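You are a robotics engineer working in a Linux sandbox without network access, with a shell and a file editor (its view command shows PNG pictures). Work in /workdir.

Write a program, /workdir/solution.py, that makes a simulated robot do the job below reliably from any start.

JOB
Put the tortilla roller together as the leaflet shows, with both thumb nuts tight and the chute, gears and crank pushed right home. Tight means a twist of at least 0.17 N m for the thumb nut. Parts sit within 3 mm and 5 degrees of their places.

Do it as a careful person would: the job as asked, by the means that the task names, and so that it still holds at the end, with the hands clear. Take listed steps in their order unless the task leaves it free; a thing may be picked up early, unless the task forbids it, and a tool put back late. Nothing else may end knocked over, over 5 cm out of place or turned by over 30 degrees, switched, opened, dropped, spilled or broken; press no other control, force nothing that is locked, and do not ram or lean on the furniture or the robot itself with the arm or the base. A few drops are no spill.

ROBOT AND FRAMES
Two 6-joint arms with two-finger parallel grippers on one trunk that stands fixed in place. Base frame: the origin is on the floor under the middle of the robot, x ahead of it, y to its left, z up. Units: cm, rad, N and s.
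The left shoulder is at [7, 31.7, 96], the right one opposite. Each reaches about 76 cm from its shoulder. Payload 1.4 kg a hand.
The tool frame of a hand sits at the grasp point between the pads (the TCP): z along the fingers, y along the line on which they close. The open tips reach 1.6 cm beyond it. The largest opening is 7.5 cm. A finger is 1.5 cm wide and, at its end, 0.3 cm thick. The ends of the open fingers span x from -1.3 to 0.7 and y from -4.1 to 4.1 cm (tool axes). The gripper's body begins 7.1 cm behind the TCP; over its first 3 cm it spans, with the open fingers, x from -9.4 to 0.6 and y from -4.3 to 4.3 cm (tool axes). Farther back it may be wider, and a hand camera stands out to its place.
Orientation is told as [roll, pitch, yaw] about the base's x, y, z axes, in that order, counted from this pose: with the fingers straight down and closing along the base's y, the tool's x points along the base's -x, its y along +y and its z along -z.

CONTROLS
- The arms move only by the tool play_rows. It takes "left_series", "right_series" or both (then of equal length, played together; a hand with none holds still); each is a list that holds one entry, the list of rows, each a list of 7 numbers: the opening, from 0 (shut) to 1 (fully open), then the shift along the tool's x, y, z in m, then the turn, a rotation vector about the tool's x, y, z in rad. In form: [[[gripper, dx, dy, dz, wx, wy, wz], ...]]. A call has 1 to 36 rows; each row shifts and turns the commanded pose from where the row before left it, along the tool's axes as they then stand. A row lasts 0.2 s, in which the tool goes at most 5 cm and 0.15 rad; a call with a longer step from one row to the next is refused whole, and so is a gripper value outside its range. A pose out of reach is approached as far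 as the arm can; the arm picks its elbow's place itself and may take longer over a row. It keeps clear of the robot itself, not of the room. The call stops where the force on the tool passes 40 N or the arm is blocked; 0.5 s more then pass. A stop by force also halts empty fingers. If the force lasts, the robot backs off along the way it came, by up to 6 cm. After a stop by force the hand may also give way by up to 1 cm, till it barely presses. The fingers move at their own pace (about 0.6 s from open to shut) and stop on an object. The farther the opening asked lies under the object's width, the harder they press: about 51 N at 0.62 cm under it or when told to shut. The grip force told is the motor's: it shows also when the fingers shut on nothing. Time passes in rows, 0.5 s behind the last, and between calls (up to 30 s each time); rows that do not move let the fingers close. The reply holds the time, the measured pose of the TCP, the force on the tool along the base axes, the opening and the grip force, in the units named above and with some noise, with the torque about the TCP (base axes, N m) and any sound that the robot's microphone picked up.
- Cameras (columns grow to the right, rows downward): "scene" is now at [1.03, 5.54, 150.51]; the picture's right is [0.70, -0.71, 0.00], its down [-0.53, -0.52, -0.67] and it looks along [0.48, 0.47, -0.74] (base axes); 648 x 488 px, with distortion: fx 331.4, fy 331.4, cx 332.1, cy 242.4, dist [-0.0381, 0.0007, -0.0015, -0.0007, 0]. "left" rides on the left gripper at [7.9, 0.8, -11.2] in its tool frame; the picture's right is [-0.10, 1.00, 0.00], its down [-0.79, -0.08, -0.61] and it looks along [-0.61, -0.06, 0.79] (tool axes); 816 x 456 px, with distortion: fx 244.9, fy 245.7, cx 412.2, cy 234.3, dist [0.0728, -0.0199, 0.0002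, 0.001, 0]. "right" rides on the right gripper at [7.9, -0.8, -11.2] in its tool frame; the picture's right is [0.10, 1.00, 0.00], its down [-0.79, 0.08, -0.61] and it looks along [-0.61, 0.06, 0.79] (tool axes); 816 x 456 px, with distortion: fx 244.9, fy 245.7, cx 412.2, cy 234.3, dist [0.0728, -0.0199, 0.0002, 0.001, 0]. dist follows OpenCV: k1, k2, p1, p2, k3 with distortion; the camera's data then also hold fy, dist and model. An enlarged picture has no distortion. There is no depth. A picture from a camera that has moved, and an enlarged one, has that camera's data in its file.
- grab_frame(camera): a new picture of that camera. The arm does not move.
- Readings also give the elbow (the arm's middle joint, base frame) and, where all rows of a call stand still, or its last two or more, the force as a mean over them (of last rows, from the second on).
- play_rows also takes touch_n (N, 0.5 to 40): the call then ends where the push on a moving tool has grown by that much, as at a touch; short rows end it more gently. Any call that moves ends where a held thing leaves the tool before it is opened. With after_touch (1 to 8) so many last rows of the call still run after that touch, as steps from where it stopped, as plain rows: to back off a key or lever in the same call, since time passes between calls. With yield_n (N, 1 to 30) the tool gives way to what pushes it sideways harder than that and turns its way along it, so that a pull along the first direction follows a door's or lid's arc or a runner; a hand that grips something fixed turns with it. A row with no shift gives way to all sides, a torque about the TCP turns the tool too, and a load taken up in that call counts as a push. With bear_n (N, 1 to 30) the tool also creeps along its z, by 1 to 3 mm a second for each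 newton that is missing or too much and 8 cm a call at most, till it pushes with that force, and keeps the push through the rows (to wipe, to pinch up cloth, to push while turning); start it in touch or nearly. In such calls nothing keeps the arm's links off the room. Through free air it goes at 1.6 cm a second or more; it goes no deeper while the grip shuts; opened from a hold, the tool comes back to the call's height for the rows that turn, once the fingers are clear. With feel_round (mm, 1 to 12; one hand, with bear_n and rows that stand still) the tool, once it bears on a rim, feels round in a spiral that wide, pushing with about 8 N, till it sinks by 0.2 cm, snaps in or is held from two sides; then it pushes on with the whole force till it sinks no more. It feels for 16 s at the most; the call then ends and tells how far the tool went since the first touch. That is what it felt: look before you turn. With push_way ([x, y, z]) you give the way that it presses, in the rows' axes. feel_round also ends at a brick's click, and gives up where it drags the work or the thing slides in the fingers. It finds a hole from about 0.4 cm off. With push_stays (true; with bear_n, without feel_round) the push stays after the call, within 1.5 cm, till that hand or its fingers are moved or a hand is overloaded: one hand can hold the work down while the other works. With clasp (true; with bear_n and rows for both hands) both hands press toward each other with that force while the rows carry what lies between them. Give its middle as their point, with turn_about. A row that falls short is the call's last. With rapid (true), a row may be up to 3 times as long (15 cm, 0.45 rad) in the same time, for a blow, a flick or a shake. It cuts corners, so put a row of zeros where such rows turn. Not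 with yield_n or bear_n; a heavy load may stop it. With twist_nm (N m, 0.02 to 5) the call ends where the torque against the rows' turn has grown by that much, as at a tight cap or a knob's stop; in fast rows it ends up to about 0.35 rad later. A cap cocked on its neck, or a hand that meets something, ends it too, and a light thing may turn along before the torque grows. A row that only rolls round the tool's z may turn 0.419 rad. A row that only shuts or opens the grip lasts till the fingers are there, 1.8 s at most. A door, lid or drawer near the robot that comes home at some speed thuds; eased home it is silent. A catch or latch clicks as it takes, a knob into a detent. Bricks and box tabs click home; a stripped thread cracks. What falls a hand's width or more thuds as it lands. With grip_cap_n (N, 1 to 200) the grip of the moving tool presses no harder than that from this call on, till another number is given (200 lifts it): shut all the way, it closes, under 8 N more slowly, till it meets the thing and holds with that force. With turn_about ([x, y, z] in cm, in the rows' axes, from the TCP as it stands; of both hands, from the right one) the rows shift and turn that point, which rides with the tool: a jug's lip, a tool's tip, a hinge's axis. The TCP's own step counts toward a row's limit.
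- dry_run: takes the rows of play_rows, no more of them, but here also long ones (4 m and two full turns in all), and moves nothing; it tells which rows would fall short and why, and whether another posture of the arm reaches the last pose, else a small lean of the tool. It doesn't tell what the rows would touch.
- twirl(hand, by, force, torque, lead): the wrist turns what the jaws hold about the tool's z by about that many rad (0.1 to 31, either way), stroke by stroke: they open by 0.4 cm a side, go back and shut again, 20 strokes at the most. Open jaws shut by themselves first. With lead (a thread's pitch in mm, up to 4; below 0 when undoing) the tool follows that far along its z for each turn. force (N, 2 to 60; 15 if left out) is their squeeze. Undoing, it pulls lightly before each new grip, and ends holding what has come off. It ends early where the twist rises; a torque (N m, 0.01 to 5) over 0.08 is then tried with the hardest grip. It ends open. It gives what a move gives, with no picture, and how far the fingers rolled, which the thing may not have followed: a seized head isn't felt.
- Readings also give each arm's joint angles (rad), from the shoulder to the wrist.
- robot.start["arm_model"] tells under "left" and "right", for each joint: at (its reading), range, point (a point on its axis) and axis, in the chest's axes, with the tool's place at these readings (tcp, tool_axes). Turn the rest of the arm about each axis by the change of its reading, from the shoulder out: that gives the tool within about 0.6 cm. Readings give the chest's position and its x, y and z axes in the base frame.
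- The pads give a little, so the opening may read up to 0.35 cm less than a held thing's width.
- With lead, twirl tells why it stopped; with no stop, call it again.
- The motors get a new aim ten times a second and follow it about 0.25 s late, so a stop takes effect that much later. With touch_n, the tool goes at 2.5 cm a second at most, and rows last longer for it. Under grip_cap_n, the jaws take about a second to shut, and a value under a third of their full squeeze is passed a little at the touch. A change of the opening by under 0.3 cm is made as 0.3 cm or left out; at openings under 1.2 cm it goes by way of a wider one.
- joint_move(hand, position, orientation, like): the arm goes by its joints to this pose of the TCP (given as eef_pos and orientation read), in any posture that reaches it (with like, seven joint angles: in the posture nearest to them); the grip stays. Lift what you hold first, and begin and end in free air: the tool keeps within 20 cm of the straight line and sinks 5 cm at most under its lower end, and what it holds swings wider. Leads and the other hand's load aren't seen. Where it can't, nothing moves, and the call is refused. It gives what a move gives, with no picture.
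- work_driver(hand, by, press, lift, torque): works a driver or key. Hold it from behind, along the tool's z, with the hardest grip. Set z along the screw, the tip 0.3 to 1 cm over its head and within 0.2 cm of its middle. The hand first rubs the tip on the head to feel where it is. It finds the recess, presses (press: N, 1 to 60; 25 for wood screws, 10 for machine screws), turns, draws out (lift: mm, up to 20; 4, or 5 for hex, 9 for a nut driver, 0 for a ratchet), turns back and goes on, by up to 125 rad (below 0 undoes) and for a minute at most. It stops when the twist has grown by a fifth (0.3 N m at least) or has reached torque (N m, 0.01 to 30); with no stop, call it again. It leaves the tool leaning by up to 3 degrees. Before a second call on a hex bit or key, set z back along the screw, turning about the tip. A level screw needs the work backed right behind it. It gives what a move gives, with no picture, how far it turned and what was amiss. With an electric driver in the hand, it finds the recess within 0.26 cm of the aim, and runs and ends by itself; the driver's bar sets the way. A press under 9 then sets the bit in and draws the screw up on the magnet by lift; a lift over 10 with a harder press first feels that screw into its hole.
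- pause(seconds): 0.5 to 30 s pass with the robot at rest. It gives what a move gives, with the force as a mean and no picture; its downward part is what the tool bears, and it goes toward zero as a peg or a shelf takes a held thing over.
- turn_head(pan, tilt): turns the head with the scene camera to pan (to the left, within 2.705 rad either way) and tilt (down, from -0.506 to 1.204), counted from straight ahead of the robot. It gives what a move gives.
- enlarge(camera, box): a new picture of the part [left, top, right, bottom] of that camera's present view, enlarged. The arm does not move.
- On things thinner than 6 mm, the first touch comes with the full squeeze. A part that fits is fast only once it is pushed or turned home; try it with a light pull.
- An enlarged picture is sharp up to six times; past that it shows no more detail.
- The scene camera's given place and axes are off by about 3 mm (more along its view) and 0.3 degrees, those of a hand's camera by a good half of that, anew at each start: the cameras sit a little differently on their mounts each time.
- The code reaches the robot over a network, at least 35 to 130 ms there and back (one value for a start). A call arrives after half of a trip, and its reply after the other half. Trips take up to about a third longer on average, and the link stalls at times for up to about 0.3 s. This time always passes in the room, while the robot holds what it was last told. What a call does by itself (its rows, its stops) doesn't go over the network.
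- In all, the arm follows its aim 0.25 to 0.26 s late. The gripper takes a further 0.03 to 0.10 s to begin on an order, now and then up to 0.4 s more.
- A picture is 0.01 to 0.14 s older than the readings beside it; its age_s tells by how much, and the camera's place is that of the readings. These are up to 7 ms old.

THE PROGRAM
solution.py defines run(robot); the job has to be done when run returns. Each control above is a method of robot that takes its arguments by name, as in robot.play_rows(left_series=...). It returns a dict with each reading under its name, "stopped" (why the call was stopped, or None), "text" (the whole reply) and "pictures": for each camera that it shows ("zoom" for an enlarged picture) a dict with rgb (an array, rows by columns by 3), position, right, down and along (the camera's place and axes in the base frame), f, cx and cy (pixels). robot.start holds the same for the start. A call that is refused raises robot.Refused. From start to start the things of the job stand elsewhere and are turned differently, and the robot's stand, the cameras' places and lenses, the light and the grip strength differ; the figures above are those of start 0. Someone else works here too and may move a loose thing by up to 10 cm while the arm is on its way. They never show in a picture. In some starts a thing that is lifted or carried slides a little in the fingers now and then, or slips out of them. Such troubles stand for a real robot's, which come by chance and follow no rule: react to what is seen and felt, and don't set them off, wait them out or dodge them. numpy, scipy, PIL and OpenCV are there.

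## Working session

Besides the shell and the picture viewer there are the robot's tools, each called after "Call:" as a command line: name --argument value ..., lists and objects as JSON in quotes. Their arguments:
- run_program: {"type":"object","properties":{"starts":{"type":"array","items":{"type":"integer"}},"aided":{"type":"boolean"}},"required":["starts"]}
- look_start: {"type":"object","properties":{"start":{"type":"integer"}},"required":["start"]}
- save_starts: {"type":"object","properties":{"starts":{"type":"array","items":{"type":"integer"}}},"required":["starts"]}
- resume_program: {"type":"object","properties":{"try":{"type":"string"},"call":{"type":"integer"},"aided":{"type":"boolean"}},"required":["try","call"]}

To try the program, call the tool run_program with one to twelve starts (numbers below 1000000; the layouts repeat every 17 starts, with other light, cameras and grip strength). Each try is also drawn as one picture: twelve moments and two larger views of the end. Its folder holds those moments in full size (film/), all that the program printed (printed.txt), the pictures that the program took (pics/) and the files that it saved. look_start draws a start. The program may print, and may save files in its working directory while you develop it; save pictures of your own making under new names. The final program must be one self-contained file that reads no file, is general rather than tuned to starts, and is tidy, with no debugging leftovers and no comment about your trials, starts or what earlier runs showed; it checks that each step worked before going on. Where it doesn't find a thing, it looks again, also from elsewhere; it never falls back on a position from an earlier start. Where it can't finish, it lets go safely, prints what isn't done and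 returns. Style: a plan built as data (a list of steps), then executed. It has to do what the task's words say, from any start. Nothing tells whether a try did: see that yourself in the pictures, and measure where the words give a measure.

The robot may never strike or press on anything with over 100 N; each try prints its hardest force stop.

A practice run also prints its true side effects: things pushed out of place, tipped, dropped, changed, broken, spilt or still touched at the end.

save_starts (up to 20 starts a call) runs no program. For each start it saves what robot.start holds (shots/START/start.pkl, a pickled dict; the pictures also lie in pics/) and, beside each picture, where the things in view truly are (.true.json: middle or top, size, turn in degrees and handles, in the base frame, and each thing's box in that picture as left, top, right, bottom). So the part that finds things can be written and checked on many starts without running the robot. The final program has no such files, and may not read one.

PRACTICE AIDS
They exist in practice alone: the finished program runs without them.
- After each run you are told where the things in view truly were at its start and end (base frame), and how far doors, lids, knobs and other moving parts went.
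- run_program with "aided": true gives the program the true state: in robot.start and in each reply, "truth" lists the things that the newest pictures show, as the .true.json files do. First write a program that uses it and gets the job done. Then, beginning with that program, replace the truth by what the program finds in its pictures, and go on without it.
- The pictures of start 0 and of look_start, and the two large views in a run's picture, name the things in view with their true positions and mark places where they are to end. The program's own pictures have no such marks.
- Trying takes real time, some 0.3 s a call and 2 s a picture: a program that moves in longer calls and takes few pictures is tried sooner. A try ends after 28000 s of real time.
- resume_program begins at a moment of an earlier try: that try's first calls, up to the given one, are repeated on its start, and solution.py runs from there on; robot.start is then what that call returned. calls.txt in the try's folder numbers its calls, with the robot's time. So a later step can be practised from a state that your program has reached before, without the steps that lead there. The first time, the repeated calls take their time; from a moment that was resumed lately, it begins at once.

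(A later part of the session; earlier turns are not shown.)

```bash
cd /workdir; wc -l src/*.py; cat mk.sh; cat solution.py; cat dev/opt.json; cat mock.sh; ls runs | tail -15; diff -r /tmp/src_59 src | head -200
```

```text
    82 src/a_geometry.py
   174 src/b_shape.py
   217 src/c_models.py
   238 src/d_vision.py
   304 src/e_arm.py
   145 src/f_room.py
   247 src/g_plan.py
   406 src/i_hands.py
   290 src/j_find.py
   453 src/k_steps.py
   100 src/z_main.py
  2656 total
#!/bin/bash
# make a stub solution.py that runs dev/$1.py
cat > /workdir/solution.py <<F
import sys
sys.dont_write_bytecode=True
sys.path.insert(0,'/workdir/dev')
from $1 import run
F
import sys
sys.dont_write_bytecode=True
sys.path.insert(0,'/workdir/dev')
from full import run
{"setbacks":3,"verb":1,"cap":2600}
#!/bin/bash
cd /workdir/dev; export OMP_NUM_THREADS=1 OPENBLAS_NUM_THREADS=1
python mock.py $1 0 1 2 3 4 5 6 7 8 > /tmp/m1.txt 2>&1 & python mock.py $1 9 10 11 12 13 14 15 16 > /tmp/m2.txt 2>&1; wait; cat /tmp/m1.txt /tmp/m2.txt
055_start53
055_start68
056_start49
057_start49
058_start49
059_start52
059_start54
059_start55
059_start56
059_start57
059_start58
059_start59
059_start60
059_start61
059_start62
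diff -r /tmp/src_59/c_models.py src/c_models.py
65c65,66
<     """A kind of part: its looks, its bulk, how it can be held and can lie, and which turns leave it the same."""
---
>     """A kind of part: its looks, its bulk, how it can be held and can lie, which turns leave it the same,
>     and by how much the hand opens to let it go."""
67c68
<     def __init__(self, name, colour, shape, solids, ways, rests, alike=(np.eye(4),), axle=None):
---
>     def __init__(self, name, colour, shape, solids, ways, rests, alike=(np.eye(4),), axle=None, release=0.7):
69c70
<         self.skin = skin(solids)
---
>         self.skin, self.release = skin(solids), release
166c167
<     return Kind('hopper', 'pale', shape, [solid for M in spins(Z, 2) for solid in placed(half, M)], ways, [UPRIGHT], spins(Z, 2))
---
>     return Kind('hopper', 'pale', shape, [solid for M in spins(Z, 2) for solid in placed(half, M)], ways, [UPRIGHT], spins(Z, 2), release=2)
diff -r /tmp/src_59/e_arm.py src/e_arm.py
91c91
<         self.eye, self.gains = self.mount[:3, 3], 1
---
>         self.eye, self.gains = None, 1
159c159,161
<         for _ in range(2):
---
>         for again in range(3):
>             if again:
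>                 self.rest()
162c164
<             if norm(picture['position'] - eye) < 0.22:
---
>             if norm(picture['position'] - eye) < 0.06:
164d165
<             self.grip(self.asked)
168c169,171
<         """Finds how the camera sits, from the fingers that it sees."""
---
>         """Notes where the camera is said to sit, and finds how it truly sits from the fingers that it sees."""
>         self.rest()
>         self.eye = moved(inverse(self.reading), self.link.call('grab_frame', camera=self.name)['pictures'][self.name]['position'])
275c278
<     def grip(self, opening, **options):
---
>     def grip(self, opening):
278c281,284
<         self.link.call('play_rows', **{self.name + '_series': [rows]}, **options)
---
>         self.link.call('play_rows', **{self.name + '_series': [rows]})
> 
>     def rest(self):
>         self.grip(self.asked)
diff -r /tmp/src_59/g_plan.py src/g_plan.py
5c5
< HOVER, REACH_IN, LET_GO = 4.0, 1.2, 0.7
---
> HOVER, REACH_IN = 4.0, 1.2
70c70
<     openings = np.broadcast_to(widths[:, None] + LET_GO * (np.arange(angles.shape[2]) >= len(entry.poses)), angles.shape[:3])
---
>     openings = np.broadcast_to(widths[:, None] + part.kind.release * (np.arange(angles.shape[2]) >= len(entry.poses)), angles.shape[:3])
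diff -r /tmp/src_59/i_hands.py src/i_hands.py
36,41c36,37
< def sight(room, arm, points=None, without=(), more=()):
<     """Looks at the frame, and so learns where the hand truly is. Returns the view, or None if the frame isn't made out."""
<     view = arm.look(moved(room.frame, FRAME_BOX) if points is None else points)
<     view.blocked_by += room.sights(without) + list(more)
<     pivot, fits = moved(room.frame, (0, 0, 8)), []
<     doubt = 1.5 * arm.doubt(pivot)
---
> def fit_frame(room, view, doubt, pivot):
>     fits = []
46a43,57
>     return fit
> 
> 
> def sight(room, arm, points=None, without=(), more=()):
>     """Looks at the frame, twice if it surprises, and so learns where the hand truly is.
>     Returns the view, or None if the frame isn't made out."""
>     pivot = moved(room.frame, (0, 0, 8))
>     for again in range(2):
>         if again:
>             arm.rest()
>         view = arm.look(moved(room.frame, FRAME_BOX) if points is None else points)
>         view.blocked_by += room.sights(without) + list(more)
>         fit = fit_frame(room, view, 1.5 * arm.doubt(pivot), pivot)
>         if fit.count < 120 or (fit.match > 0.5 and norm(fit.state) < 2.5):
>             break
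311c322
<         self.arm.grip(self.width + LET_GO)
---
>         self.arm.grip(self.width + self.part.kind.release)
diff -r /tmp/src_59/k_steps.py src/k_steps.py
137,138c137,139
<         far = float((pose - home_of(room, slot))[:3, 3] @ out)
<         if pose is not fit.pose:
---
>         miss = moved(inverse(home_of(room, slot)), pose[:3, 3])
>         far = float(miss @ slot.out)
>         if pose is not fit.pose or (fit.match > 0.6 and abs(miss[0]) > slot.aside):
diff -r /tmp/src_59/z_main.py src/z_main.py
5c5
< # let go, the ways in, how to seat the part, and the roller whose square end it goes on.
---
> # let go, the ways in, how to seat the part, the roller whose square end it goes on, and how far aside it may sit.
7c7
< Slot = collections.namedtuple('Slot', 'name kind place out loose entries seat shaft', defaults=[None])
---
> Slot = collections.namedtuple('Slot', 'name kind place out loose entries seat shaft aside', defaults=[None, np.inf])
20c20
< RODS = Slot('rods', HOPPER, (0, 0, 9.2), Z, 0.3, hopper_entries, seat_firmly)
---
> RODS = Slot('rods', HOPPER, (0, 0, 9.2), Z, 0.3, hopper_entries, seat_firmly, aside=0.21)
```

```bash
cd /workdir; cat src/a_geometry.py src/b_shape.py src/c_models.py
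```

```text
import collections
import contextlib
import copy
import itertools

import cv2
import numpy as np
from scipy.sparse.csgraph import dijkstra
from scipy.spatial.transform import Rotation

# ---------------------------------------------------------------- geometry (cm, rad)

DEG = np.pi / 180
X, Y, Z = np.eye(3)


def rigid(R=None, p=(0, 0, 0)):
    M = np.eye(4)
    if R is not None:
        M[:3, :3] = R
    M[:3, 3] = p
    return M


def shift(x=0.0, y=0.0, z=0.0):
    return rigid(None, (x, y, z))


def rotation(vector):
    return cv2.Rodrigues(np.array(vector, float))[0]


def turn(axis, angle, about=(0, 0, 0)):
    R = rotation(np.multiply(axis, angle))
    return rigid(R, about - R @ about)


def turn_of(M):
    return Rotation.from_matrix(M[:3, :3]).as_rotvec()


def inverse(M):
    return rigid(M[:3, :3].T, -M[:3, :3].T @ M[:3, 3])


def moved(M, points):
    return np.asarray(points, float) @ M[:3, :3].T + M[:3, 3]


def norm(v):
    return float(np.linalg.norm(v))


def unit(v):
    return np.asarray(v, float) / max(norm(v), 1e-12)


def wrap(angle, period=2 * np.pi):
    return (angle + period / 2) % period - period / 2


def nudge(twist, pivot=(0, 0, 0)):
    """The motion that turns by twist[3:] about the pivot and shifts by twist[:3]."""
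    R = rotation(twist[3:])
    return rigid(R, pivot - R @ pivot + twist[:3])


def gap(A, B):
    """The twist about A's origin that takes pose A to pose B."""
    return np.concatenate([B[:3, 3] - A[:3, 3], turn_of(B @ inverse(A))])


def between(A, B, share):
    return nudge(gap(A, B) * share, A[:3, 3]) @ A


def heading(M):
    return np.arctan2(M[1, 0], M[0, 0])


def corners(low, high):
    return np.array([[x, y, z] for x in (low[0], high[0]) for y in (low[1], high[1]) for z in (low[2], high[2])])


# ---------------------------------------------------------------- shapes

ALONG_X = rigid(np.array([Y, Z, X]).T)
NEAREST = 3.0


def circle(radius, count=32, centre=(0, 0), start=0.0, sweep=None):
    angles = start + (np.arange(count) * 2 * np.pi / count if sweep is None else np.linspace(0, sweep, count))
    return np.stack([np.cos(angles), np.sin(angles)], 1) * np.reshape(radius, (-1, 1)) + centre


def rectangle(x0, x1, y0, y1):
    return np.array([[x0, y0], [x1, y0], [x1, y1], [x0, y1]], float)


def level(outline, z):
    return np.column_stack([outline, np.full(len(outline), z)])


def loft(rings, bores=(), at=np.eye(4), crease=26, paint=None):
    """A solid through counter-clockwise rings, listed from below; each bore is a list of rings too.
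    Bends of more than `crease` degrees show as edges."""
    points, faces, lids = [], [], ([], [])
    for k, stack in enumerate([rings, *bores]):
        loops = []
        for ring in stack:
            loops.append(list(range(len(points), len(points) + len(ring))))
            points += list(ring[::-1] if k else ring)
        for low, high in zip(loops, loops[1:]):
            faces += [[[low[i - 1], low[i], high[i], high[i - 1]]] for i in range(len(low))]
        lids[0].append(loops[0][::-1])
        lids[1].append(loops[-1])
    return moved(at, points), faces + list(lids), crease, paint


def prism(outline, low, high, holes=(), **more):
    return loft([level(outline, low), level(outline, high)], [[level(h, low), level(h, high)] for h in holes], **more)


def lathe(profile, count=32, centre=(0, 0), **more):
    return loft([level(circle(r, count, centre), z) for r, z in profile], **more)


def block(low, high, **more):
    return prism(rectangle(low[0], high[0], low[1], high[1]), low[2], high[2], **more)


class Shape:
    """The faces and edges of a rigid thing, as a camera would see them."""

    def __init__(self, *solids, paint='any'):
        self.paints = tuple(dict.fromkeys(solid[3] or paint for solid in solids))
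        sides, creases, painted, count, face = [], [], [], 0, 0
        for points, faces, crease, own_paint in solids:
            for loops in faces:
                sides += [(count + loop[i - 1], count + loop[i], face) for loop in loops for i in range(len(loop))]
                creases.append(crease)
                painted.append(self.paints.index(own_paint or paint))
                face += 1
            count += len(points)
        self.points = np.vstack([solid[0] for solid in solids])
        self.low, self.high = self.points.min(0), self.points.max(0)
        self.sides = np.array(sides)
        self.first = np.searchsorted(self.sides[:, 2], np.arange(face))
        normals = np.add.reduceat(np.cross(self.points[self.sides[:, 0]], self.points[self.sides[:, 1]]), self.first)
        self.normals = normals / np.maximum(np.linalg.norm(normals, axis=1, keepdims=True), 1e-12)
        owner = {(a, b): f for a, b, f in sides}
        self.edges = np.array([(a, b, f, owner[b, a]) for a, b, f in sides if a < b])
        bend = (self.normals[self.edges[:, 2]] * self.normals[self.edges[:, 3]]).sum(1)
        self.sharp = bend < np.cos(np.array(creases)[self.edges[:, 2]] * DEG)
        self.painted = np.array(painted)[self.edges[:, 2]]

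    def seen_from(self, M):
        """Corners, face normals and face offsets in the camera's axes; an offset under 0 faces the camera."""
        points, normals = moved(M, self.points), self.normals @ M[:3, :3].T
        return points, normals, (normals * points[self.sides[self.first, 0]]).sum(1)

    def hides(self, M, spots):
        """Which of these spots (camera axes) lie behind the shape."""
        points, normals, offsets = self.seen_from(M)
        hidden = np.zeros(len(spots), bool)
        front = (offsets < -1e-6) & (np.maximum.reduceat(points[self.sides[:, 0], 2], self.first) > 0.3)
        if not front.any():
            return hidden
        sides = self.sides[front[self.sides[:, 2]]]
        a, b, rays = points[sides[:, 0]], points[sides[:, 1]], np.float32(spots / spots[:, 2:])
        flat = a[:, :2] / a[:, 2:] if a[:, 2].min() > 0.3 else np.array([[-99, -99], [99, 99]])
        near = np.flatnonzero(((rays[:, :2] > flat.min(0)) & (rays[:, :2] < flat.max(0))).all(1))
        a_below, b_below = (np.float32(end[:, 1]) > rays[near, 1:2] * np.float32(end[:, 2]) for end in (a, b))
        crossed = (a_below != b_below) & ((rays[near] @ np.float32(np.cross(a, b)).T > 0) == b_below)
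        inside = np.logical_xor.reduceat(crossed, np.searchsorted(sides[:, 2], np.flatnonzero(front)), axis=1)
        depth = offsets[front] / np.minimum(rays[near] @ normals[front].T, -1e-9)
        hidden[near] = (inside & (depth < spots[near, 2:] - 0.04)).any(1)
        return hidden

    def edge_spots(self, M, view, most):
        """Evenly spread spots on the edges in view: the edge and the share along it, for each."""
        points, _, offsets = self.seen_from(M)
        one, other = offsets[self.edges[:, 2]] < 0, offsets[self.edges[:, 3]] < 0
        chosen = np.flatnonzero(((one != other) | (one & self.sharp)) & (points[self.edges[:, :2], 2] > NEAREST).any(1))
        if not len(chosen):
            return chosen, np.zeros(0)
        a, b = points[self.edges[chosen, 0]], points[self.edges[chosen, 1]]
        cut = (NEAREST - a[:, 2]) / (b[:, 2] - a[:, 2] + 1e-9)
        first, last = np.where(a[:, 2] < NEAREST, cut, 0), np.where(b[:, 2] < NEAREST, cut, 1)
        a, b = a + (b - a) * first[:, None], a + (b - a) * last[:, None]
        lengths = np.minimum(np.linalg.norm(view.pixels(b) - view.pixels(a), axis=1), 2500) + 1e-9
        ends = np.cumsum(lengths)
        marks = np.arange(1, ends[-1], 2.5)
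        which = np.searchsorted(ends, marks)
        rest = (ends[which] - marks) / lengths[which]
        share = (1 - rest) * a[which, 2] / ((1 - rest) * a[which, 2] + rest * b[which, 2])
        keep = np.flatnonzero(view.shows(view.pixels(a[which] + (b - a)[which] * share[:, None]), 4))
        if len(keep) > most:
            keep = keep[np.linspace(0, len(keep) - 1, most).astype(int)]
        return chosen[which[keep]], (first[which] + (last - first)[which] * share)[keep]

    def on_edges(self, edges, share):
        a, b = self.points[self.edges[edges, 0]], self.points[self.edges[edges, 1]]
        return a + (b - a) * share[:, None], b - a


# ---------------------------------------------------------------- solids to keep clear of

def box(low, high, at=np.eye(4)):
    low, high = np.array(low, float), np.array(high, float)
    return at @ shift(*(low + high) / 2), (high - low) / 2, False


def rod(radius, low, high, centre=(0, 0), at=np.eye(4)):
    return at @ shift(*centre, (low + high) / 2), np.array([radius, radius, (high - low) / 2]), True


def placed(solids, pose):
    return [(pose @ M, half, is_round) for M, half, is_round in solids]


def skin(solids, step=1.2):
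    """Points all over the surface of the solids."""
    points = []
    for M, half, is_round in solids:
        marks = [np.linspace(-h, h, int(2 * h / step) + 2) for h in half]
        if is_round:
            ring = circle(half[0], 4 * int(half[0] / step + 2))
            own = np.vstack([level(ring, z) for z in marks[2]])
        else:
            own = np.stack(np.meshgrid(*marks), -1).reshape(-1, 3)
            own = own[(np.abs(own) > half - 1e-6).any(1)]
        points.append(moved(M, own))
    return np.vstack(points)


class Obstacles:
    def __init__(self, solids):
        poses = np.array([solid[0] for solid in solids])
        self.axes, self.centres = poses[:, :3, :3], poses[:, :3, 3]
        self.halves = np.array([solid[1] for solid in solids])
        self.round = np.array([solid[2] for solid in solids])
        self.spans = np.einsum('mij,mj->mi', np.abs(self.axes), self.halves)

    def distance(self, points, far):
        """How far each point lies from the nearest solid (below 0: inside), up to `far`."""
        flat = np.ascontiguousarray(points.reshape(-1, 3).T)
        least = np.full(flat.shape[1], far)
        low, high = flat.min(1) - far, flat.max(1) + far
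        for k in np.flatnonzero(((self.centres + self.spans > low) & (self.centres - self.spans < high)).all(1)):
            own = np.abs(self.axes[k].T @ flat - (self.centres[k] @ self.axes[k])[:, None])
            if self.round[k]:
                own[0], own[1] = np.hypot(own[0], own[1]), 0
            own -= self.halves[k][:, None]
            least = np.minimum(least, np.sqrt((np.maximum(own, 0) ** 2).sum(0)) + np.minimum(own.max(0), 0))
        return least.reshape(points.shape[:-1])


# ---------------------------------------------------------------- the machine and its parts
# The machine's axes: origin on the table between the studs, x to the crank's side, y to the back, z up.

TABLE, BOARD_TOP, TABLE_COLOUR = 74.0, 0.8, np.array([199, 183, 157])
BASE_TOP, AXLE_HEIGHT, WALL_TOP, STUD_TOP = 1.2, 9.5, 11.2, 13.4
WALL_X, STUD_X, AXLE_Y, ROD_Y, ROD_Z = 7.7, 7.8, 2.1, 5.42, 10.0
LEFT_END, RIGHT_END = 10.6, 11.0
TOOTH, RIDGE, FINGER_END = 2 * np.pi / 28, 2 * np.pi / 18, 1.55


def mirrored(half):
    half = np.array(half, float)
    return np.vstack([half, half[::-1] * [-1, 1]])


def spins(axis, count):
    return [turn(axis, 2 * np.pi * k / count) for k in range(count)]


def frame_shape():
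    wall = mirrored([(7.2, BASE_TOP), (6.41, 10.8), (6.0, WALL_TOP), (AXLE_Y + 0.79, WALL_TOP), (AXLE_Y + 0.645, 10.82),
                     *circle(0.645, 9, (AXLE_Y, 9.51), 0, -np.pi), (AXLE_Y - 0.645, 10.82), (AXLE_Y - 0.79, WALL_TOP)])
    window = np.vstack([circle(1.61, 9, (k * 2.17, 4.58), -k * np.pi / 2, np.pi) for k in (1, -1)])
    bends = [(8.21, 9.22), (-8.21, 9.22), (-8.21, -9.22), (8.21, -9.22)]
    rings = [level(np.vstack([circle(radius, 4, centre, k * np.pi / 2, np.pi / 2) for k, centre in enumerate(bends)]), z)
             for radius, z in ((0.19, 0.06), (0.27, 0.25), (0.27, 0.93), (0.19, 1.12), (0.02, BASE_TOP))]
    solids = [loft(rings, crease=180), block((-6.9, 6.2, BASE_TOP), (6.9, 6.78, 2.35))]
    for k in (-1, 1):
        solids += [prism(wall, k * WALL_X - 0.8, k * WALL_X + 0.8, [window], at=ALONG_X),
                   lathe([(0.39, -6.9), (0.39, 6.9)], 16, (k * ROD_Y, ROD_Z), at=ALONG_X, paint='any'),
                   lathe([(0.27, WALL_TOP), (0.27, 13.25), (0.17, STUD_TOP)], 16, (k * STUD_X, 0), crease=180, paint='any')]
        solids += [lathe([(0.54, BASE_TOP), (0.38, 1.4)], 16, (k * 6.0, y), crease=180) for y in (-8.4, 8.4)]
    return Shape(*solids, paint='green')


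def frame_solids():
    solids = [box((-8.5, -9.5, 0), (8.5, 9.5, BASE_TOP)), box((-6.9, 6.2, 0), (6.9, 6.8, 2.4))]
    for k in (-1, 1):
        x = k * WALL_X
        solids += [box((x - 0.8, -7.19, 0), (x + 0.8, 7.19, 5)), box((x - 0.8, -6.9, 5), (x + 0.8, 6.9, 8.9)),
                   box((x - 0.8, -6.55, 8.9), (x + 0.8, 6.55, WALL_TOP)),
                   rod(0.4, -6.9, 6.9, (k * ROD_Y, ROD_Z), ALONG_X), rod(0.3, WALL_TOP, STUD_TOP, (k * STUD_X, 0))]
    return solids


def grips(point, closing, approach, width, depths, tilts=range(-70, 71, 10), cost=0.0):
    """Ways to pinch a point: (the tool's pose, the width held, how poor a hold it is)."""
    found = []
    for depth in depths:
        for tilt in tilts:
            z = rotation(np.multiply(closing, tilt * DEG)) @ approach
            for y in (np.array(closing, float), np.negative(closing)):
                pose = rigid(np.array([np.cross(y, z), y, z]).T, point) @ shift(0.35 * depth - 0.06, 0, depth - FINGER_END)
                found.append((pose, width, cost + 0.5 * (max(depths) - depth)))
    return found


def all_round(ways, turns):
    return [(M @ pose, width, cost) for M in turns for pose, width, cost in ways]


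class Kind:
    """A kind of part: its looks, its bulk, how it can be held and can lie, which turns leave it the same,
    and by how much the hand opens to let it go."""

    def __init__(self, name, colour, shape, solids, ways, rests, alike=(np.eye(4),), axle=None, release=0.7):
        self.name, self.colour, self.shape, self.solids, self.alike, self.axle = name, colour, shape, solids, np.array(alike), axle
        self.skin, self.release = skin(solids), release
        self.core = np.array([moved(M, share * half * (np.arange(3) == half.argmax())) for M, half, _ in solids for share in (-0.6, 0, 0.6)])
        self.middle, self.size = (shape.low + shape.high) / 2, (shape.high - shape.low).max()
        self.grips, self.widths, self.costs = (np.array([way[k] for way in ways]) for k in range(3))
        self.rests = [self.grounded(M) for M in rests]

    def grounded(self, M):
        """The pose with this turn in which the part just touches the ground, over the origin."""
        return shift(*-moved(M, self.middle)[:2], -moved(M, self.skin)[:, 2].min()) @ M


FULL_TURN = range(0, 360, 10)
UPRIGHT = np.eye(4)


def chute():
    wall = np.array([(-7.25, 0), (7.25, 0), (7.25, 5.8), (5.25, 5.8), (-7.25, 1.8)])
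    slide = np.array([(-7.25, 0), (7.25, 5.0), (7.25, 5.3), (-7.25, 0.3)])
    shape = Shape(prism(wall, 6.4, 6.7, at=ALONG_X), prism(wall, -6.7, -6.4, at=ALONG_X),
                  prism(slide, -6.4, 6.4, at=ALONG_X, paint='pale'), paint='green')
    slope = shift(0, -7.25, 0) @ turn(X, np.arctan2(5, 14.5))
    solids, ways = [box((-6.4, 0.1, 0), (6.4, 15.3, 0.28), slope)], []
    for x in (-6.55, 6.55):
        solids += [box((x - 0.15, 0.55, 0), (x + 0.15, 13.7, 1.6), slope), box((x - 0.15, -7.25, 0), (x + 0.15, 0, 1.8)),
                   box((x - 0.15, -1, 0), (x + 0.15, 7.25, 3.8)), box((x - 0.15, 5.25, 3.8), (x + 0.15, 7.25, 5.8))]
        for y in (-4, -2.5, -1):
            ways += grips((x, y, 3.55 + 0.33 * y), X, -Z, 0.3, (0.55, 0.3), cost=-0.1 * y)
    return Kind('chute', 'any', shape, solids, ways, [UPRIGHT])


def square_end(end):
    """The chamfered square at the left end of a roller."""
    rings = [level(rectangle(-half, half, -half, half), x) for half, x in ((0.295, -end), (0.425, 0.14 - end), (0.425, -8.6))]
    return [loft(rings, at=ALONG_X), lathe([(0.6, -8.6), (0.6, -6.7)], 24, at=ALONG_X)]


def roller(name, right_end, square_right):
    solids = [lathe([(1.87, -6.7), (2.0, -6.57), (2.0, 6.57), (1.87, 6.7)], 48, at=ALONG_X), *square_end(LEFT_END)]
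    if square_right:
        solids += [(moved(turn(Z, np.pi), solid[0]), *solid[1:]) for solid in square_end(right_end)]
    else:
        solids.append(lathe([(0.6, 6.7), (0.6, right_end)], 24, at=ALONG_X))
    bulk = [rod(2.0, -6.7, 6.7, at=ALONG_X), rod(0.55, -LEFT_END, right_end, at=ALONG_X)]
    ways = grips((0, 0, 0), Y, -Z, 4.0, (1.0, 0.6), range(-50, 51, 10))
    ways += [way for x in (-7.9, 7.9) for way in grips((x, 0, 0), Y, -Z, 1.2, (0.9,), range(-40, 41, 10), 10)]
    return Kind(name, 'pale', Shape(*solids), bulk, ways, [UPRIGHT], spins(X, 36), X)


def bar():
    pegs = [((-0.8, y - 0.6, 0), (0.8, y + 0.6, 1)) for y in (-AXLE_Y, AXLE_Y)]
    shape = Shape(prism(rectangle(-0.9, 0.9, -4, 4), 1, 2, [circle(0.34, 20)]),
                  *[block(*peg, paint='brass') for peg in pegs], paint='green')
    solids = [box((-0.9, -4, 1), (0.9, 4, 2))] + [box(*peg) for peg in pegs]
    ways = grips((0, 0, 1.55), X, -Z, 1.8, (0.5, 0.3), FULL_TURN) + grips((0, 1.5, 1.55), X, -Z, 1.8, (0.5, 0.3, 0.1), FULL_TURN, 0.2)
    ways += grips((0, 3, 1.55), X, -Z, 1.8, (0.5,), FULL_TURN, 2) + grips((0, 0, 1.5), Z, X, 1.0, (0.2,), range(-30, 31, 10), 2)
    return Kind('bar', 'green', shape, solids, ways, [UPRIGHT, turn(Y, np.pi / 2), turn(Y, np.pi)], spins(Z, 2))


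def nut():
    knurl = prism(circle(np.tile([1.228, 1.189], 18), 36), 0.48, 1.6, [circle(0.322, 16)], crease=60)
    shape = Shape(knurl, lathe([(0.83, 0), (0.83, 0.48)], paint='brass'))
    ways = grips((0, 0, 1.05), Y, -Z, 2.3, (0.6, 0.4), range(-175, 180, 5))
    return Kind('nut', 'any', shape, [rod(1.15, 0, 1.6)], ways, [UPRIGHT, turn(X, np.pi), turn(X, np.pi / 2)], spins(Z, 18), Z)


def gear():
    angles = (np.arange(28)[:, None] + 0.14 + np.array([-0.37, -0.14, 0.14, 0.37])).ravel() * TOOTH
    teeth = np.stack([np.cos(angles), np.sin(angles)], 1) * np.tile([1.95, 2.24, 2.24, 1.95], 28)[:, None]
    shape = Shape(prism(teeth, -0.8, 0.8, [rectangle(-0.475, 0.475, -0.475, 0.475)], at=ALONG_X), paint='brass')
    ways = grips((0, 0, 1.3), X, -Z, 1.6, (0.7, 0.45), (0,)) + grips((0, 0, 0), Y, -Z, 4.0, (0.6,), range(0, 91, 10), 0.6)
    ways += grips((0.45, 0, 0), Y, -Z, 4.0, (0.6, 0.3), range(-30, 91, 10), 0.8)
    alike = [M @ flip for M in spins(X, 4) for flip in spins(Z, 2)]
    return Kind('gear', 'gold', shape, [rod(2.0, -0.8, 0.8, at=ALONG_X)], all_round(ways, spins(X, 48)[:12]),
                [UPRIGHT, turn(Y, np.pi / 2)], alike, X)


def crank():
    end = (0, -6.6)
    shape = Shape(prism(circle(1.09), 0, 2.2, [rectangle(-0.455, 0.455, -0.455, 0.455)], at=ALONG_X),
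                  block((0.2, -0.69, -5.75), (1.2, 0.69, -0.85)), lathe([(1.07, 0.2), (1.07, 1.2)], 32, end, at=ALONG_X),
                  lathe([(0.9, 1.2), (1.09, 1.8), (1.09, 6.0), (0.78, 6.6)], 32, end, at=ALONG_X, paint='brass'), paint='green')
    solids = [rod(1.1, 0, 2.2, at=ALONG_X), box((0.2, -0.7, -6.6), (1.2, 0.7, 0)), rod(1.1, 0.2, 6.6, end, ALONG_X)]
    ways = grips((0.7, 0, -2.4), X, Y, 1.0, (0.8,), FULL_TURN) + grips((0.7, 0, -3.4), X, Y, 1.0, (0.8,), FULL_TURN, 0.2)
    ways += grips((2.0, 0, 0), Z, Y, 2.15, (0.6,), FULL_TURN, 1) + grips((2.25, 0, 0), Z, Y, 2.15, (0.6,), FULL_TURN, 1.2)
    ways += grips((3.2, *end), Z, Y, 2.15, (0.7,), FULL_TURN, 3)
    return Kind('crank', 'green', shape, solids, ways, [turn(X, np.pi / 2), turn(X, -np.pi / 2), turn(Y, -np.pi / 2)])


def hopper():
    plate = mirrored([(4.3, 2.5), (4.3, 0), (4.92, 0), (4.92, 1.2), (5.88, 1.2), (5.88, 0), (6.4, 0), (6.4, 3), (3.04, 3), (5.35, 7.8)])
    wall = np.array([(2.48, 2.5), (2.8, 2.5), (5.35, 7.8), (5.03, 7.8)])
    lean = shift(0, 2.64, 2.5) @ turn(X, -np.arctan2(2.55, 5.3))
    shape = Shape(*[solid for M in spins(Z, 2) for solid in (prism(plate, 6.1, 6.4, at=M @ ALONG_X), prism(wall, -6.1, 6.1, at=M @ ALONG_X))])
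    half = [box((-6.4, -0.15, 0), (6.4, 0.15, 5.9), lean), box((6.1, -4, 2.5), (6.4, 4, 5.5)), box((6.1, -5, 5.5), (6.4, 5, 7.8)),
            box((6.1, -6.4, 0), (6.4, -4.3, 3)), box((6.1, 4.3, 0), (6.4, 6.4, 3))]
    ways = all_round(grips((0, 0, 4.9), Y, -Z, 0.3, (1.0,), range(-60, 61, 10)), [lean])
    ways += [way for y in (-2, 0, 2) for way in grips((6.25, y, 6.8), X, -Z, 0.3, (1.0,), cost=0.3 + 0.2 * abs(y))]
    return Kind('hopper', 'pale', shape, [solid for M in spins(Z, 2) for solid in placed(half, M)], ways, [UPRIGHT], spins(Z, 2), release=2)


def board():
    blocks = [((-11.5, -10.2, 0), (11.5, 10.2, BOARD_TOP))]
    blocks += [((-6.5, k * y - 0.25, BOARD_TOP), (6.5, k * y + 0.25, 1.4)) for y in (1.9, 5.27, 9.07) for k in (-1, 1)]
    shape = Shape(*[block(*one) for one in blocks], paint='brass')
    return Kind('board', 'brass', shape, [box(*one) for one in blocks], [], [UPRIGHT], spins(Z, 2))


def leaflet():
    sheet, lean = ((-20.4, 0, 0.1), (20.4, 0.3, 31)), turn(X, -20 * DEG)
    return Kind('leaflet', 'any', Shape(block(*sheet, at=lean)), [box((-21, -0.3, 0), (21, 1, 32), lean), box((-21, 0, 0), (21, 14, 3))], [], [UPRIGHT])


GEAR_BLANK = Shape(lathe([(2.17, -0.8), (2.17, 0.8)], at=ALONG_X))
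STUB = Shape(lathe([(0.6, -8.6), (0.6, -8.5)], 24, at=ALONG_X), square_end(LEFT_END)[0])
BOARD, LEAFLET = board(), leaflet()
FRAME, FRAME_SOLIDS = frame_shape(), frame_solids()
CHUTE, BAR, NUT, GEAR, CRANK, HOPPER = chute(), bar(), nut(), gear(), crank(), hopper()
PLAIN, FORMING = ROLLERS = roller('plain roller', 10.0, False), roller('forming roller', RIGHT_END, True)


# ---------------------------------------------------------------- the hand, in the tool's axes

FINGER = np.array([(-6.5, -7.6, 0.45, 2.5), (-5.0, -6.3, 0.39, 2.1), (-1.1, -3.05, 0.11, 0.67), (FINGER_END, -0.5, 0.0, 0.27)])
FINGER_EDGE = 0.6


def hand_shape(opening, with_body=True):
    """FINGER's rows give, from base to tip: z, the x of the sloping edge, the set-back of the pad and the thickness."""
    fingers = [loft([level(rectangle(x, FINGER_EDGE, *sorted(k * (opening / 2 + back + np.array([0, thick])))), z)
                     for z, x, back, thick in FINGER[0 if with_body else 1:]]) for k in (-1, 1)]
    return Shape(*fingers, *[block((-9.4, -6.5, -9.5), (0.7, 6.5, -6.5))] * with_body)


def hand_balls():
    """Balls that fill the shut hand, with room for the fingers' mounts: x, y, z, radius, and the way each goes as the hand opens."""
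    balls = []
    for z in (1.42, 0.95, 0.35, -0.35, -1.1, -2.0, -3.0, -4.2, -5.5, -6.7):
        x, back, thick = (np.interp(z, FINGER[:, 0], FINGER[:, k]) for k in (1, 2, 3))
        x, radius = x - np.interp(z, (-6.7, -4.2, -2), (1.8, 1.3, 0)), thick / 2
        across = np.linspace(x + radius, FINGER_EDGE - radius, int((FINGER_EDGE - x) / (0.45 + 1.2 * radius)) + 1)
        balls += [(u, k * (back + radius), z, radius, k) for u in across for k in (-1, 1)]
    balls += [(x, y, -8.3, 1.6, 0) for x in (-8.2, -5.7, -3.1, -0.6) for y in (-3.2, -1.1, 1.1, 3.2)]
    balls += [(-8.7, y, -7.9, 1.4, 0) for y in (-3.7, 0, 3.7)]
    balls += [(-4.44, 0, -12, 3.5, 0), (-4.44, 0, -15, 3.5, 0), (-8.2, 0, -10.5, 2.3, 0), (8.5, 0, -12.2, 2.8, 0)]
    return np.array(balls + [(x, 0, -12.6, 1.6, 0) for x in (0, 2, 4, 6)])


HAND = hand_balls()
```

```bash
cd /workdir; cat src/d_vision.py
```

```text
# ---------------------------------------------------------------- fitting shapes to pictures

def camera_pose(picture):
    u, _, v = np.linalg.svd(np.array([picture['right'], picture['down'], picture['along']], float).T)
    return rigid(u @ v, picture['position'])


def behind_balls(spots, centres, radii):
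    """Which spots the balls hide from the origin."""
    ranges = np.linalg.norm(spots, axis=1, keepdims=True)
    along = spots / ranges @ centres.T
    return (((centres ** 2).sum(1) - along ** 2 < radii ** 2) & (along < ranges) & (along > 0)).any(1)


class View:
    """A picture without distortion or colour cast, its camera's pose, and the (shape, pose) pairs and balls that may block it."""

    def __init__(self, picture, pose=None, blocked_by=(), gains=1):
        self.pose = camera_pose(picture) if pose is None else pose
        self.blocked_by, self.balls = list(blocked_by), None
        self.focal = np.array([picture['f'], picture.get('fy', picture['f'])], float)
        self.centre = np.array([picture['cx'], picture['cy']], float)
        rgb = np.ascontiguousarray(picture['rgb'] * gains + 0.5, np.uint8)
        if 'dist' in picture:
            K = np.array([[self.focal[0], 0, self.centre[0]], [0, self.focal[1], self.centre[1]], [0, 0, 1]])
            maps = cv2.initUndistortRectifyMap(K, np.array(picture['dist'], float), None, K, rgb.shape[1::-1], cv2.CV_32FC1)
            rgb = cv2.remap(rgb, *maps, cv2.INTER_CUBIC, borderMode=cv2.BORDER_REPLICATE)
        self.rgb = rgb
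        self.size = np.array(rgb.shape[1::-1])
        self.smooth = cv2.GaussianBlur(rgb.astype(np.float32), (0, 0), 0.7)
        opponents = np.float32([[0.5, 0.5, 0.5], [1.3, -1.3, 0], [0.6, 0.6, -1.2]])
        self.tones = cv2.transform(np.sqrt(self.smooth + 8) * 22, opponents)
        self.slopes, self.paints = {}, {}

    def paint(self, name):
        """How far each pixel has this paint's colour, from 0 to 1."""
        if name not in self.paints:
            red, green, blue = cv2.split(cv2.GaussianBlur(self.smooth, (0, 0), 0.7) + 4)
            greenness, warmth = (green - red) / (green + red), (red - blue) / (red + blue)
            share = {'green': (greenness - 0.05) / 0.07, 'brass': (warmth - 0.25) / 0.12, 'gold': (warmth - 0.48) / 0.12,
                     'pale': np.minimum((0.35 - warmth) / 0.1, (0.1 - greenness) / 0.05), 'any': np.ones_like(red)}[name]
            self.paints[name] = np.clip(share, 0, 1)
        return self.paints[name]

    def pixels(self, spots):
        return spots[..., :2] / np.maximum(spots[..., 2:], 0.1) * self.focal + self.centre

    def project(self, points):
        return self.pixels(moved(inverse(self.pose), points))

    def on_plane(self, pixels, height):
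        flat = (np.asarray(pixels, float) - self.centre) / self.focal
        rays = np.concatenate([flat, np.ones_like(flat[..., :1])], -1) @ self.pose[:3, :3].T
        return self.pose[:3, 3] + rays * (height - self.pose[2, 3]) / rays[..., 2:]

    def shows(self, pixels, border=0):
        return ((pixels >= border) & (pixels <= self.size - 1 - border)).all(-1)

    def gains_for(self, points, colour):
        """The gains for red, green and blue that give most of these points this colour."""
        pixels = self.project(points)
        columns, rows = pixels[self.shows(pixels)].astype(int).T
        seen = self.smooth[rows, columns] + 4
        gains = np.median(colour / seen * seen.mean(1, keepdims=True), 0) if len(seen) > 30 else np.ones(3)
        return np.maximum(gains / gains.max(), 0.7)

    def unbounded(self):
        """The same view with nothing in the way."""
        view = copy.copy(self)
        view.blocked_by, view.balls = [], None
        return view

    def stencil(self, paint, size):
        """The same view, showing nothing but the patches of this paint, with gaps of `size` pixels closed."""
        view, disc = copy.copy(self), cv2.getStructuringElement(cv2.MORPH_ELLIPSE, (int(size) | 1,) * 2)
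        patches = cv2.morphologyEx(self.paint(paint), cv2.MORPH_CLOSE, disc)
        view.tones, view.slopes = cv2.merge([cv2.GaussianBlur(patches, (0, 0), size / 8) * 60] * 3), {}
        return view

    def edge_maps(self, step, paint):
        """How clearly an edge of this paint runs through each pixel, for eight directions, at one pixel in `step`."""
        if (step, paint) not in self.slopes:
            small, painted = (cv2.resize(image, None, fx=1 / step, fy=1 / step, interpolation=cv2.INTER_AREA)
                              for image in (self.tones, self.paint(paint)))
            gx, gy = (cv2.Sobel(small, cv2.CV_32F, *way, scale=1 / 8) for way in ((1, 0), (0, 1)))
            xx, yy, xy = (gx * gx).sum(2), (gy * gy).sum(2), (gx * gy).sum(2)
            size = np.sqrt(xx + yy) + 1e-6
            strength = size ** 2 / (size ** 2 + 7 ** 2) * cv2.dilate(painted, np.ones((3, 3), np.uint8))
            maps = [strength * np.maximum(((xx - yy) * np.cos(a) + 2 * xy * np.sin(a)) / size ** 2, 0) ** 3
                    for a in np.arange(8) * np.pi / 4]
            maps = [cv2.GaussianBlur(m, (0, 0), 0.8) - cv2.GaussianBlur(m, (0, 0), 5) for m in np.float32(maps)]
            self.slopes[step, paint] = np.pad(np.array(maps), ((0, 0), (1, 1), (1, 1)))
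        return self.slopes[step, paint]


class Outline:
    """The visible edge spots of a shape in one view, and the picture's edges near them."""

    def __init__(self, shape, pose, view, most=700):
        self.view, self.paints, self.to_camera = view, shape.paints, inverse(view.pose)
        M = self.to_camera @ pose
        edges, share = shape.edge_spots(M, view, most)
        spots = moved(M, shape.on_edges(edges, share)[0])
        clear = ~shape.hides(M, spots)
        for other, place in view.blocked_by:
            clear[clear] = ~other.hides(self.to_camera @ place, spots[clear])
        if view.balls is not None:
            clear &= ~behind_balls(spots, moved(self.to_camera, view.balls[0]), view.balls[1])
        self.edges, self.share = edges[clear], share[clear]
        self.painted = shape.painted[self.edges]
        self.points, ways = shape.on_edges(self.edges, self.share)
        self.pixels = self.at(pose)
        along = view.pixels(moved(M, self.points + ways * 0.01)) - self.pixels
        self.along = along / np.maximum(np.linalg.norm(along, axis=1, keepdims=True), 1e-12)
        self.across = self.along[:, ::-1] * [1, -1]
        self.ways = np.round(np.arctan2(self.across[:, 1], self.across[:, 0]) * 8 / np.pi).astype(int) % 8

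    def at(self, pose):
        return self.view.pixels(moved(self.to_camera @ pose, self.points))

    def agreement(self, pixels, step):
        """The mean edge strength under the spots, for a stack of places of them."""
        cell = np.floor((pixels + 0.5) / step).astype(int) + 1
        total = 0
        for k, paint in enumerate(self.paints):
            maps, own = self.view.edge_maps(step, paint), self.painted == k
            columns, rows = np.clip(cell[..., own, 0], 0, maps.shape[2] - 1), np.clip(cell[..., own, 1], 0, maps.shape[1] - 1)
            total = total + maps[self.ways[own], rows, columns].sum(-1)
        return total / max(len(self.ways), 1)

    def search(self, reach):
        """Finds the strongest few edges across each spot."""
        steps = np.arange(-reach - 2, reach + 3, dtype=np.float32)
        line = self.pixels[:, None] + self.across[:, None] * steps[:, None]
        profile = sum(cv2.remap(self.view.tones, np.float32(line + self.along[:, None] * k), None, cv2.INTER_LINEAR,
                                borderMode=cv2.BORDER_REPLICATE) for k in (-3, -1.5, 0, 1.5, 3)) / 5
        slope = np.linalg.norm(profile[:, 2:] - profile[:, :-2], axis=2) / 2
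        before, here, after = slope[:, :-2], slope[:, 1:-1], slope[:, 2:]
        painted = np.choose(self.painted[:, None], [cv2.remap(self.view.paint(name), np.float32(line), None, cv2.INTER_LINEAR)
                                                    for name in self.paints])
        peaks = np.where((here > before) & (here >= after) & (here > 2.5), here, 0) * np.maximum(painted[:, :-4], painted[:, 4:])
        places = steps[2:-2] + 0.5 * (before - after) / np.minimum(before - 2 * here + after, -1e-6)
        best = np.argsort(-peaks, axis=1)[:, :4]
        peaks = np.take_along_axis(peaks, best, 1)
        self.offsets = np.where(peaks > 0, np.take_along_axis(places, best, 1), 1e3)
        self.strengths = peaks ** 2 / (peaks ** 2 + 7 ** 2) * np.sqrt(peaks / np.maximum(peaks[:, :1], 1e-6))

    def support(self):
        """How strong an edge runs right through each spot, from 0 to 1."""
        self.search(3)
        return (self.strengths * np.exp(-0.5 * (self.offsets / 0.9) ** 2)).max(1)

    def slide(self, pose):
        return ((self.at(pose) - self.pixels) * self.across).sum(1)

    def pull(self, slide, blur):
        """How far each spot should slide to meet its edge, and how surely."""
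        apart = self.offsets - slide[:, None]
        likely = self.strengths * np.exp(-0.5 * (apart / blur) ** 2)
        total = likely.sum(1) + 1e-9
        return (likely * apart).sum(1) / total, total / (total + 0.1)


def leeway(pose, shifts, turns, axes=None):
    """The twists (columns, one sigma each) by which a pose may be wrong, along the given axes."""
    axes = np.eye(3) if axes is None else axes[:3, :3]
    return np.block([[axes * np.broadcast_to(shifts, 3), np.zeros((3, 3))],
                     [np.zeros((3, 3)), axes * np.broadcast_to(turns, 3)]])


class Fit:
    """The pose of a shape that best meets the edges in the views, starting from a guess.
    `match` is the share of its outline that is met, `weakest` that share in the direction where it is least."""

    def __init__(self, shape, guess, views, doubt, reach=None, pivot=None, most=700, start=0):
        self.shape, self.guess, self.views, self.doubt, self.most = shape, guess, views, doubt, most
        self.pivot = moved(guess, (shape.low + shape.high) / 2) if pivot is None else pivot
        self.state, self.firmness = np.zeros(doubt.shape[1]) + start, np.eye(doubt.shape[1])
        self.match, self.weakest, self.count = 0.0, 0.0, 0
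        if reach is None:
            scale = max(view.focal[0] / norm(view.pose[:3, 3] - self.pivot) for view in views)
            reach = 3 * scale * max(np.linalg.norm(doubt[:3], 2), np.linalg.norm(doubt[3:], 2) * norm(shape.high - shape.low) / 4)
        for step, needed, span in ((8, 70, 200), (4, 24, 70), (2, 7, 16)):
            if reach > needed:
                self.sweep(min(reach, span), step)
                reach = 2.5 * step
        for span, blurs in ((10, (5, 4, 3)), (6, (2.5, 2, 1.5)), (3, (1.2, 1, 0.8))):
            if span <= max(reach, 3) * 2:
                self.settle(span, blurs)
        self.pose = self.pose_at(self.state)
        self.spread = doubt @ np.linalg.inv(self.firmness) @ doubt.T

    def pose_at(self, state):
        return nudge(self.doubt @ state, self.pivot) @ self.guess

    def outlines(self, most):
        found = [Outline(self.shape, self.pose_at(self.state), view, most) for view in self.views]
        return [outline for outline in found if len(outline.points) >= 8]

    def nudged(self):
        return [self.pose_at(self.state + step) for step in np.eye(len(self.state)) * 1e-3]

    def sweep(self, reach, step):
        """Tries the three ways in which the doubt moves the outline most, on a grid."""
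        outlines = self.outlines(250)
        if not outlines:
            return
        rates = [np.stack([o.at(pose) - o.pixels for pose in self.nudged()], -1) * 1e3 for o in outlines]
        stacked = np.concatenate(rates).reshape(-1, len(self.state))
        _, sizes, ways = np.linalg.svd(stacked, full_matrices=False)
        sizes = sizes[:3] / np.sqrt(len(stacked) / 2)
        spans = [np.arange(-n, n + 1) * step / size for size in sizes for n in [int(min(reach, 3.5 * size) / step)]]
        grid = np.stack(np.meshgrid(*spans), -1).reshape(-1, len(spans))
        states = grid[(grid ** 2).sum(1) < 14] @ ways[:len(spans)]
        score = sum(o.agreement(o.pixels + np.einsum('nak,gk->gna', rate, states, optimize=True), step) * len(o.points)
                    for o, rate in zip(outlines, rates))
        self.state = self.state + states[np.argmax(score * np.exp(-0.02 * ((states + self.state) ** 2).sum(1)))]

    def settle(self, span, blurs):
        outlines = self.outlines(self.most)
        self.count = sum(len(o.points) for o in outlines)
        if not outlines:
            return
        for outline in outlines:
            outline.search(span)
        rates = np.concatenate([np.stack([o.slide(pose) for pose in self.nudged()], 1) * 1e3 for o in outlines])
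        worth = np.concatenate([np.full(len(o.points), min(0.4, 120 / len(o.points))) for o in outlines])
        for blur in np.repeat(blurs, 3):
            pose = self.pose_at(self.state)
            pull, sure = (np.concatenate(x) for x in zip(*(o.pull(o.slide(pose), blur) for o in outlines)))
            weighted = rates.T * sure * worth / max(blur / 2, 0.6) ** 2
            self.firmness = weighted @ rates + np.eye(len(self.state))
            self.state = self.state + 1.3 * np.linalg.solve(self.firmness, weighted @ pull - self.state)
        across = np.concatenate([o.across for o in outlines])
        self.match = float(sure.mean())
        self.weakest = np.linalg.eigvals(np.linalg.solve(across.T @ across + np.eye(2), across.T * sure @ across)).real.min()
```

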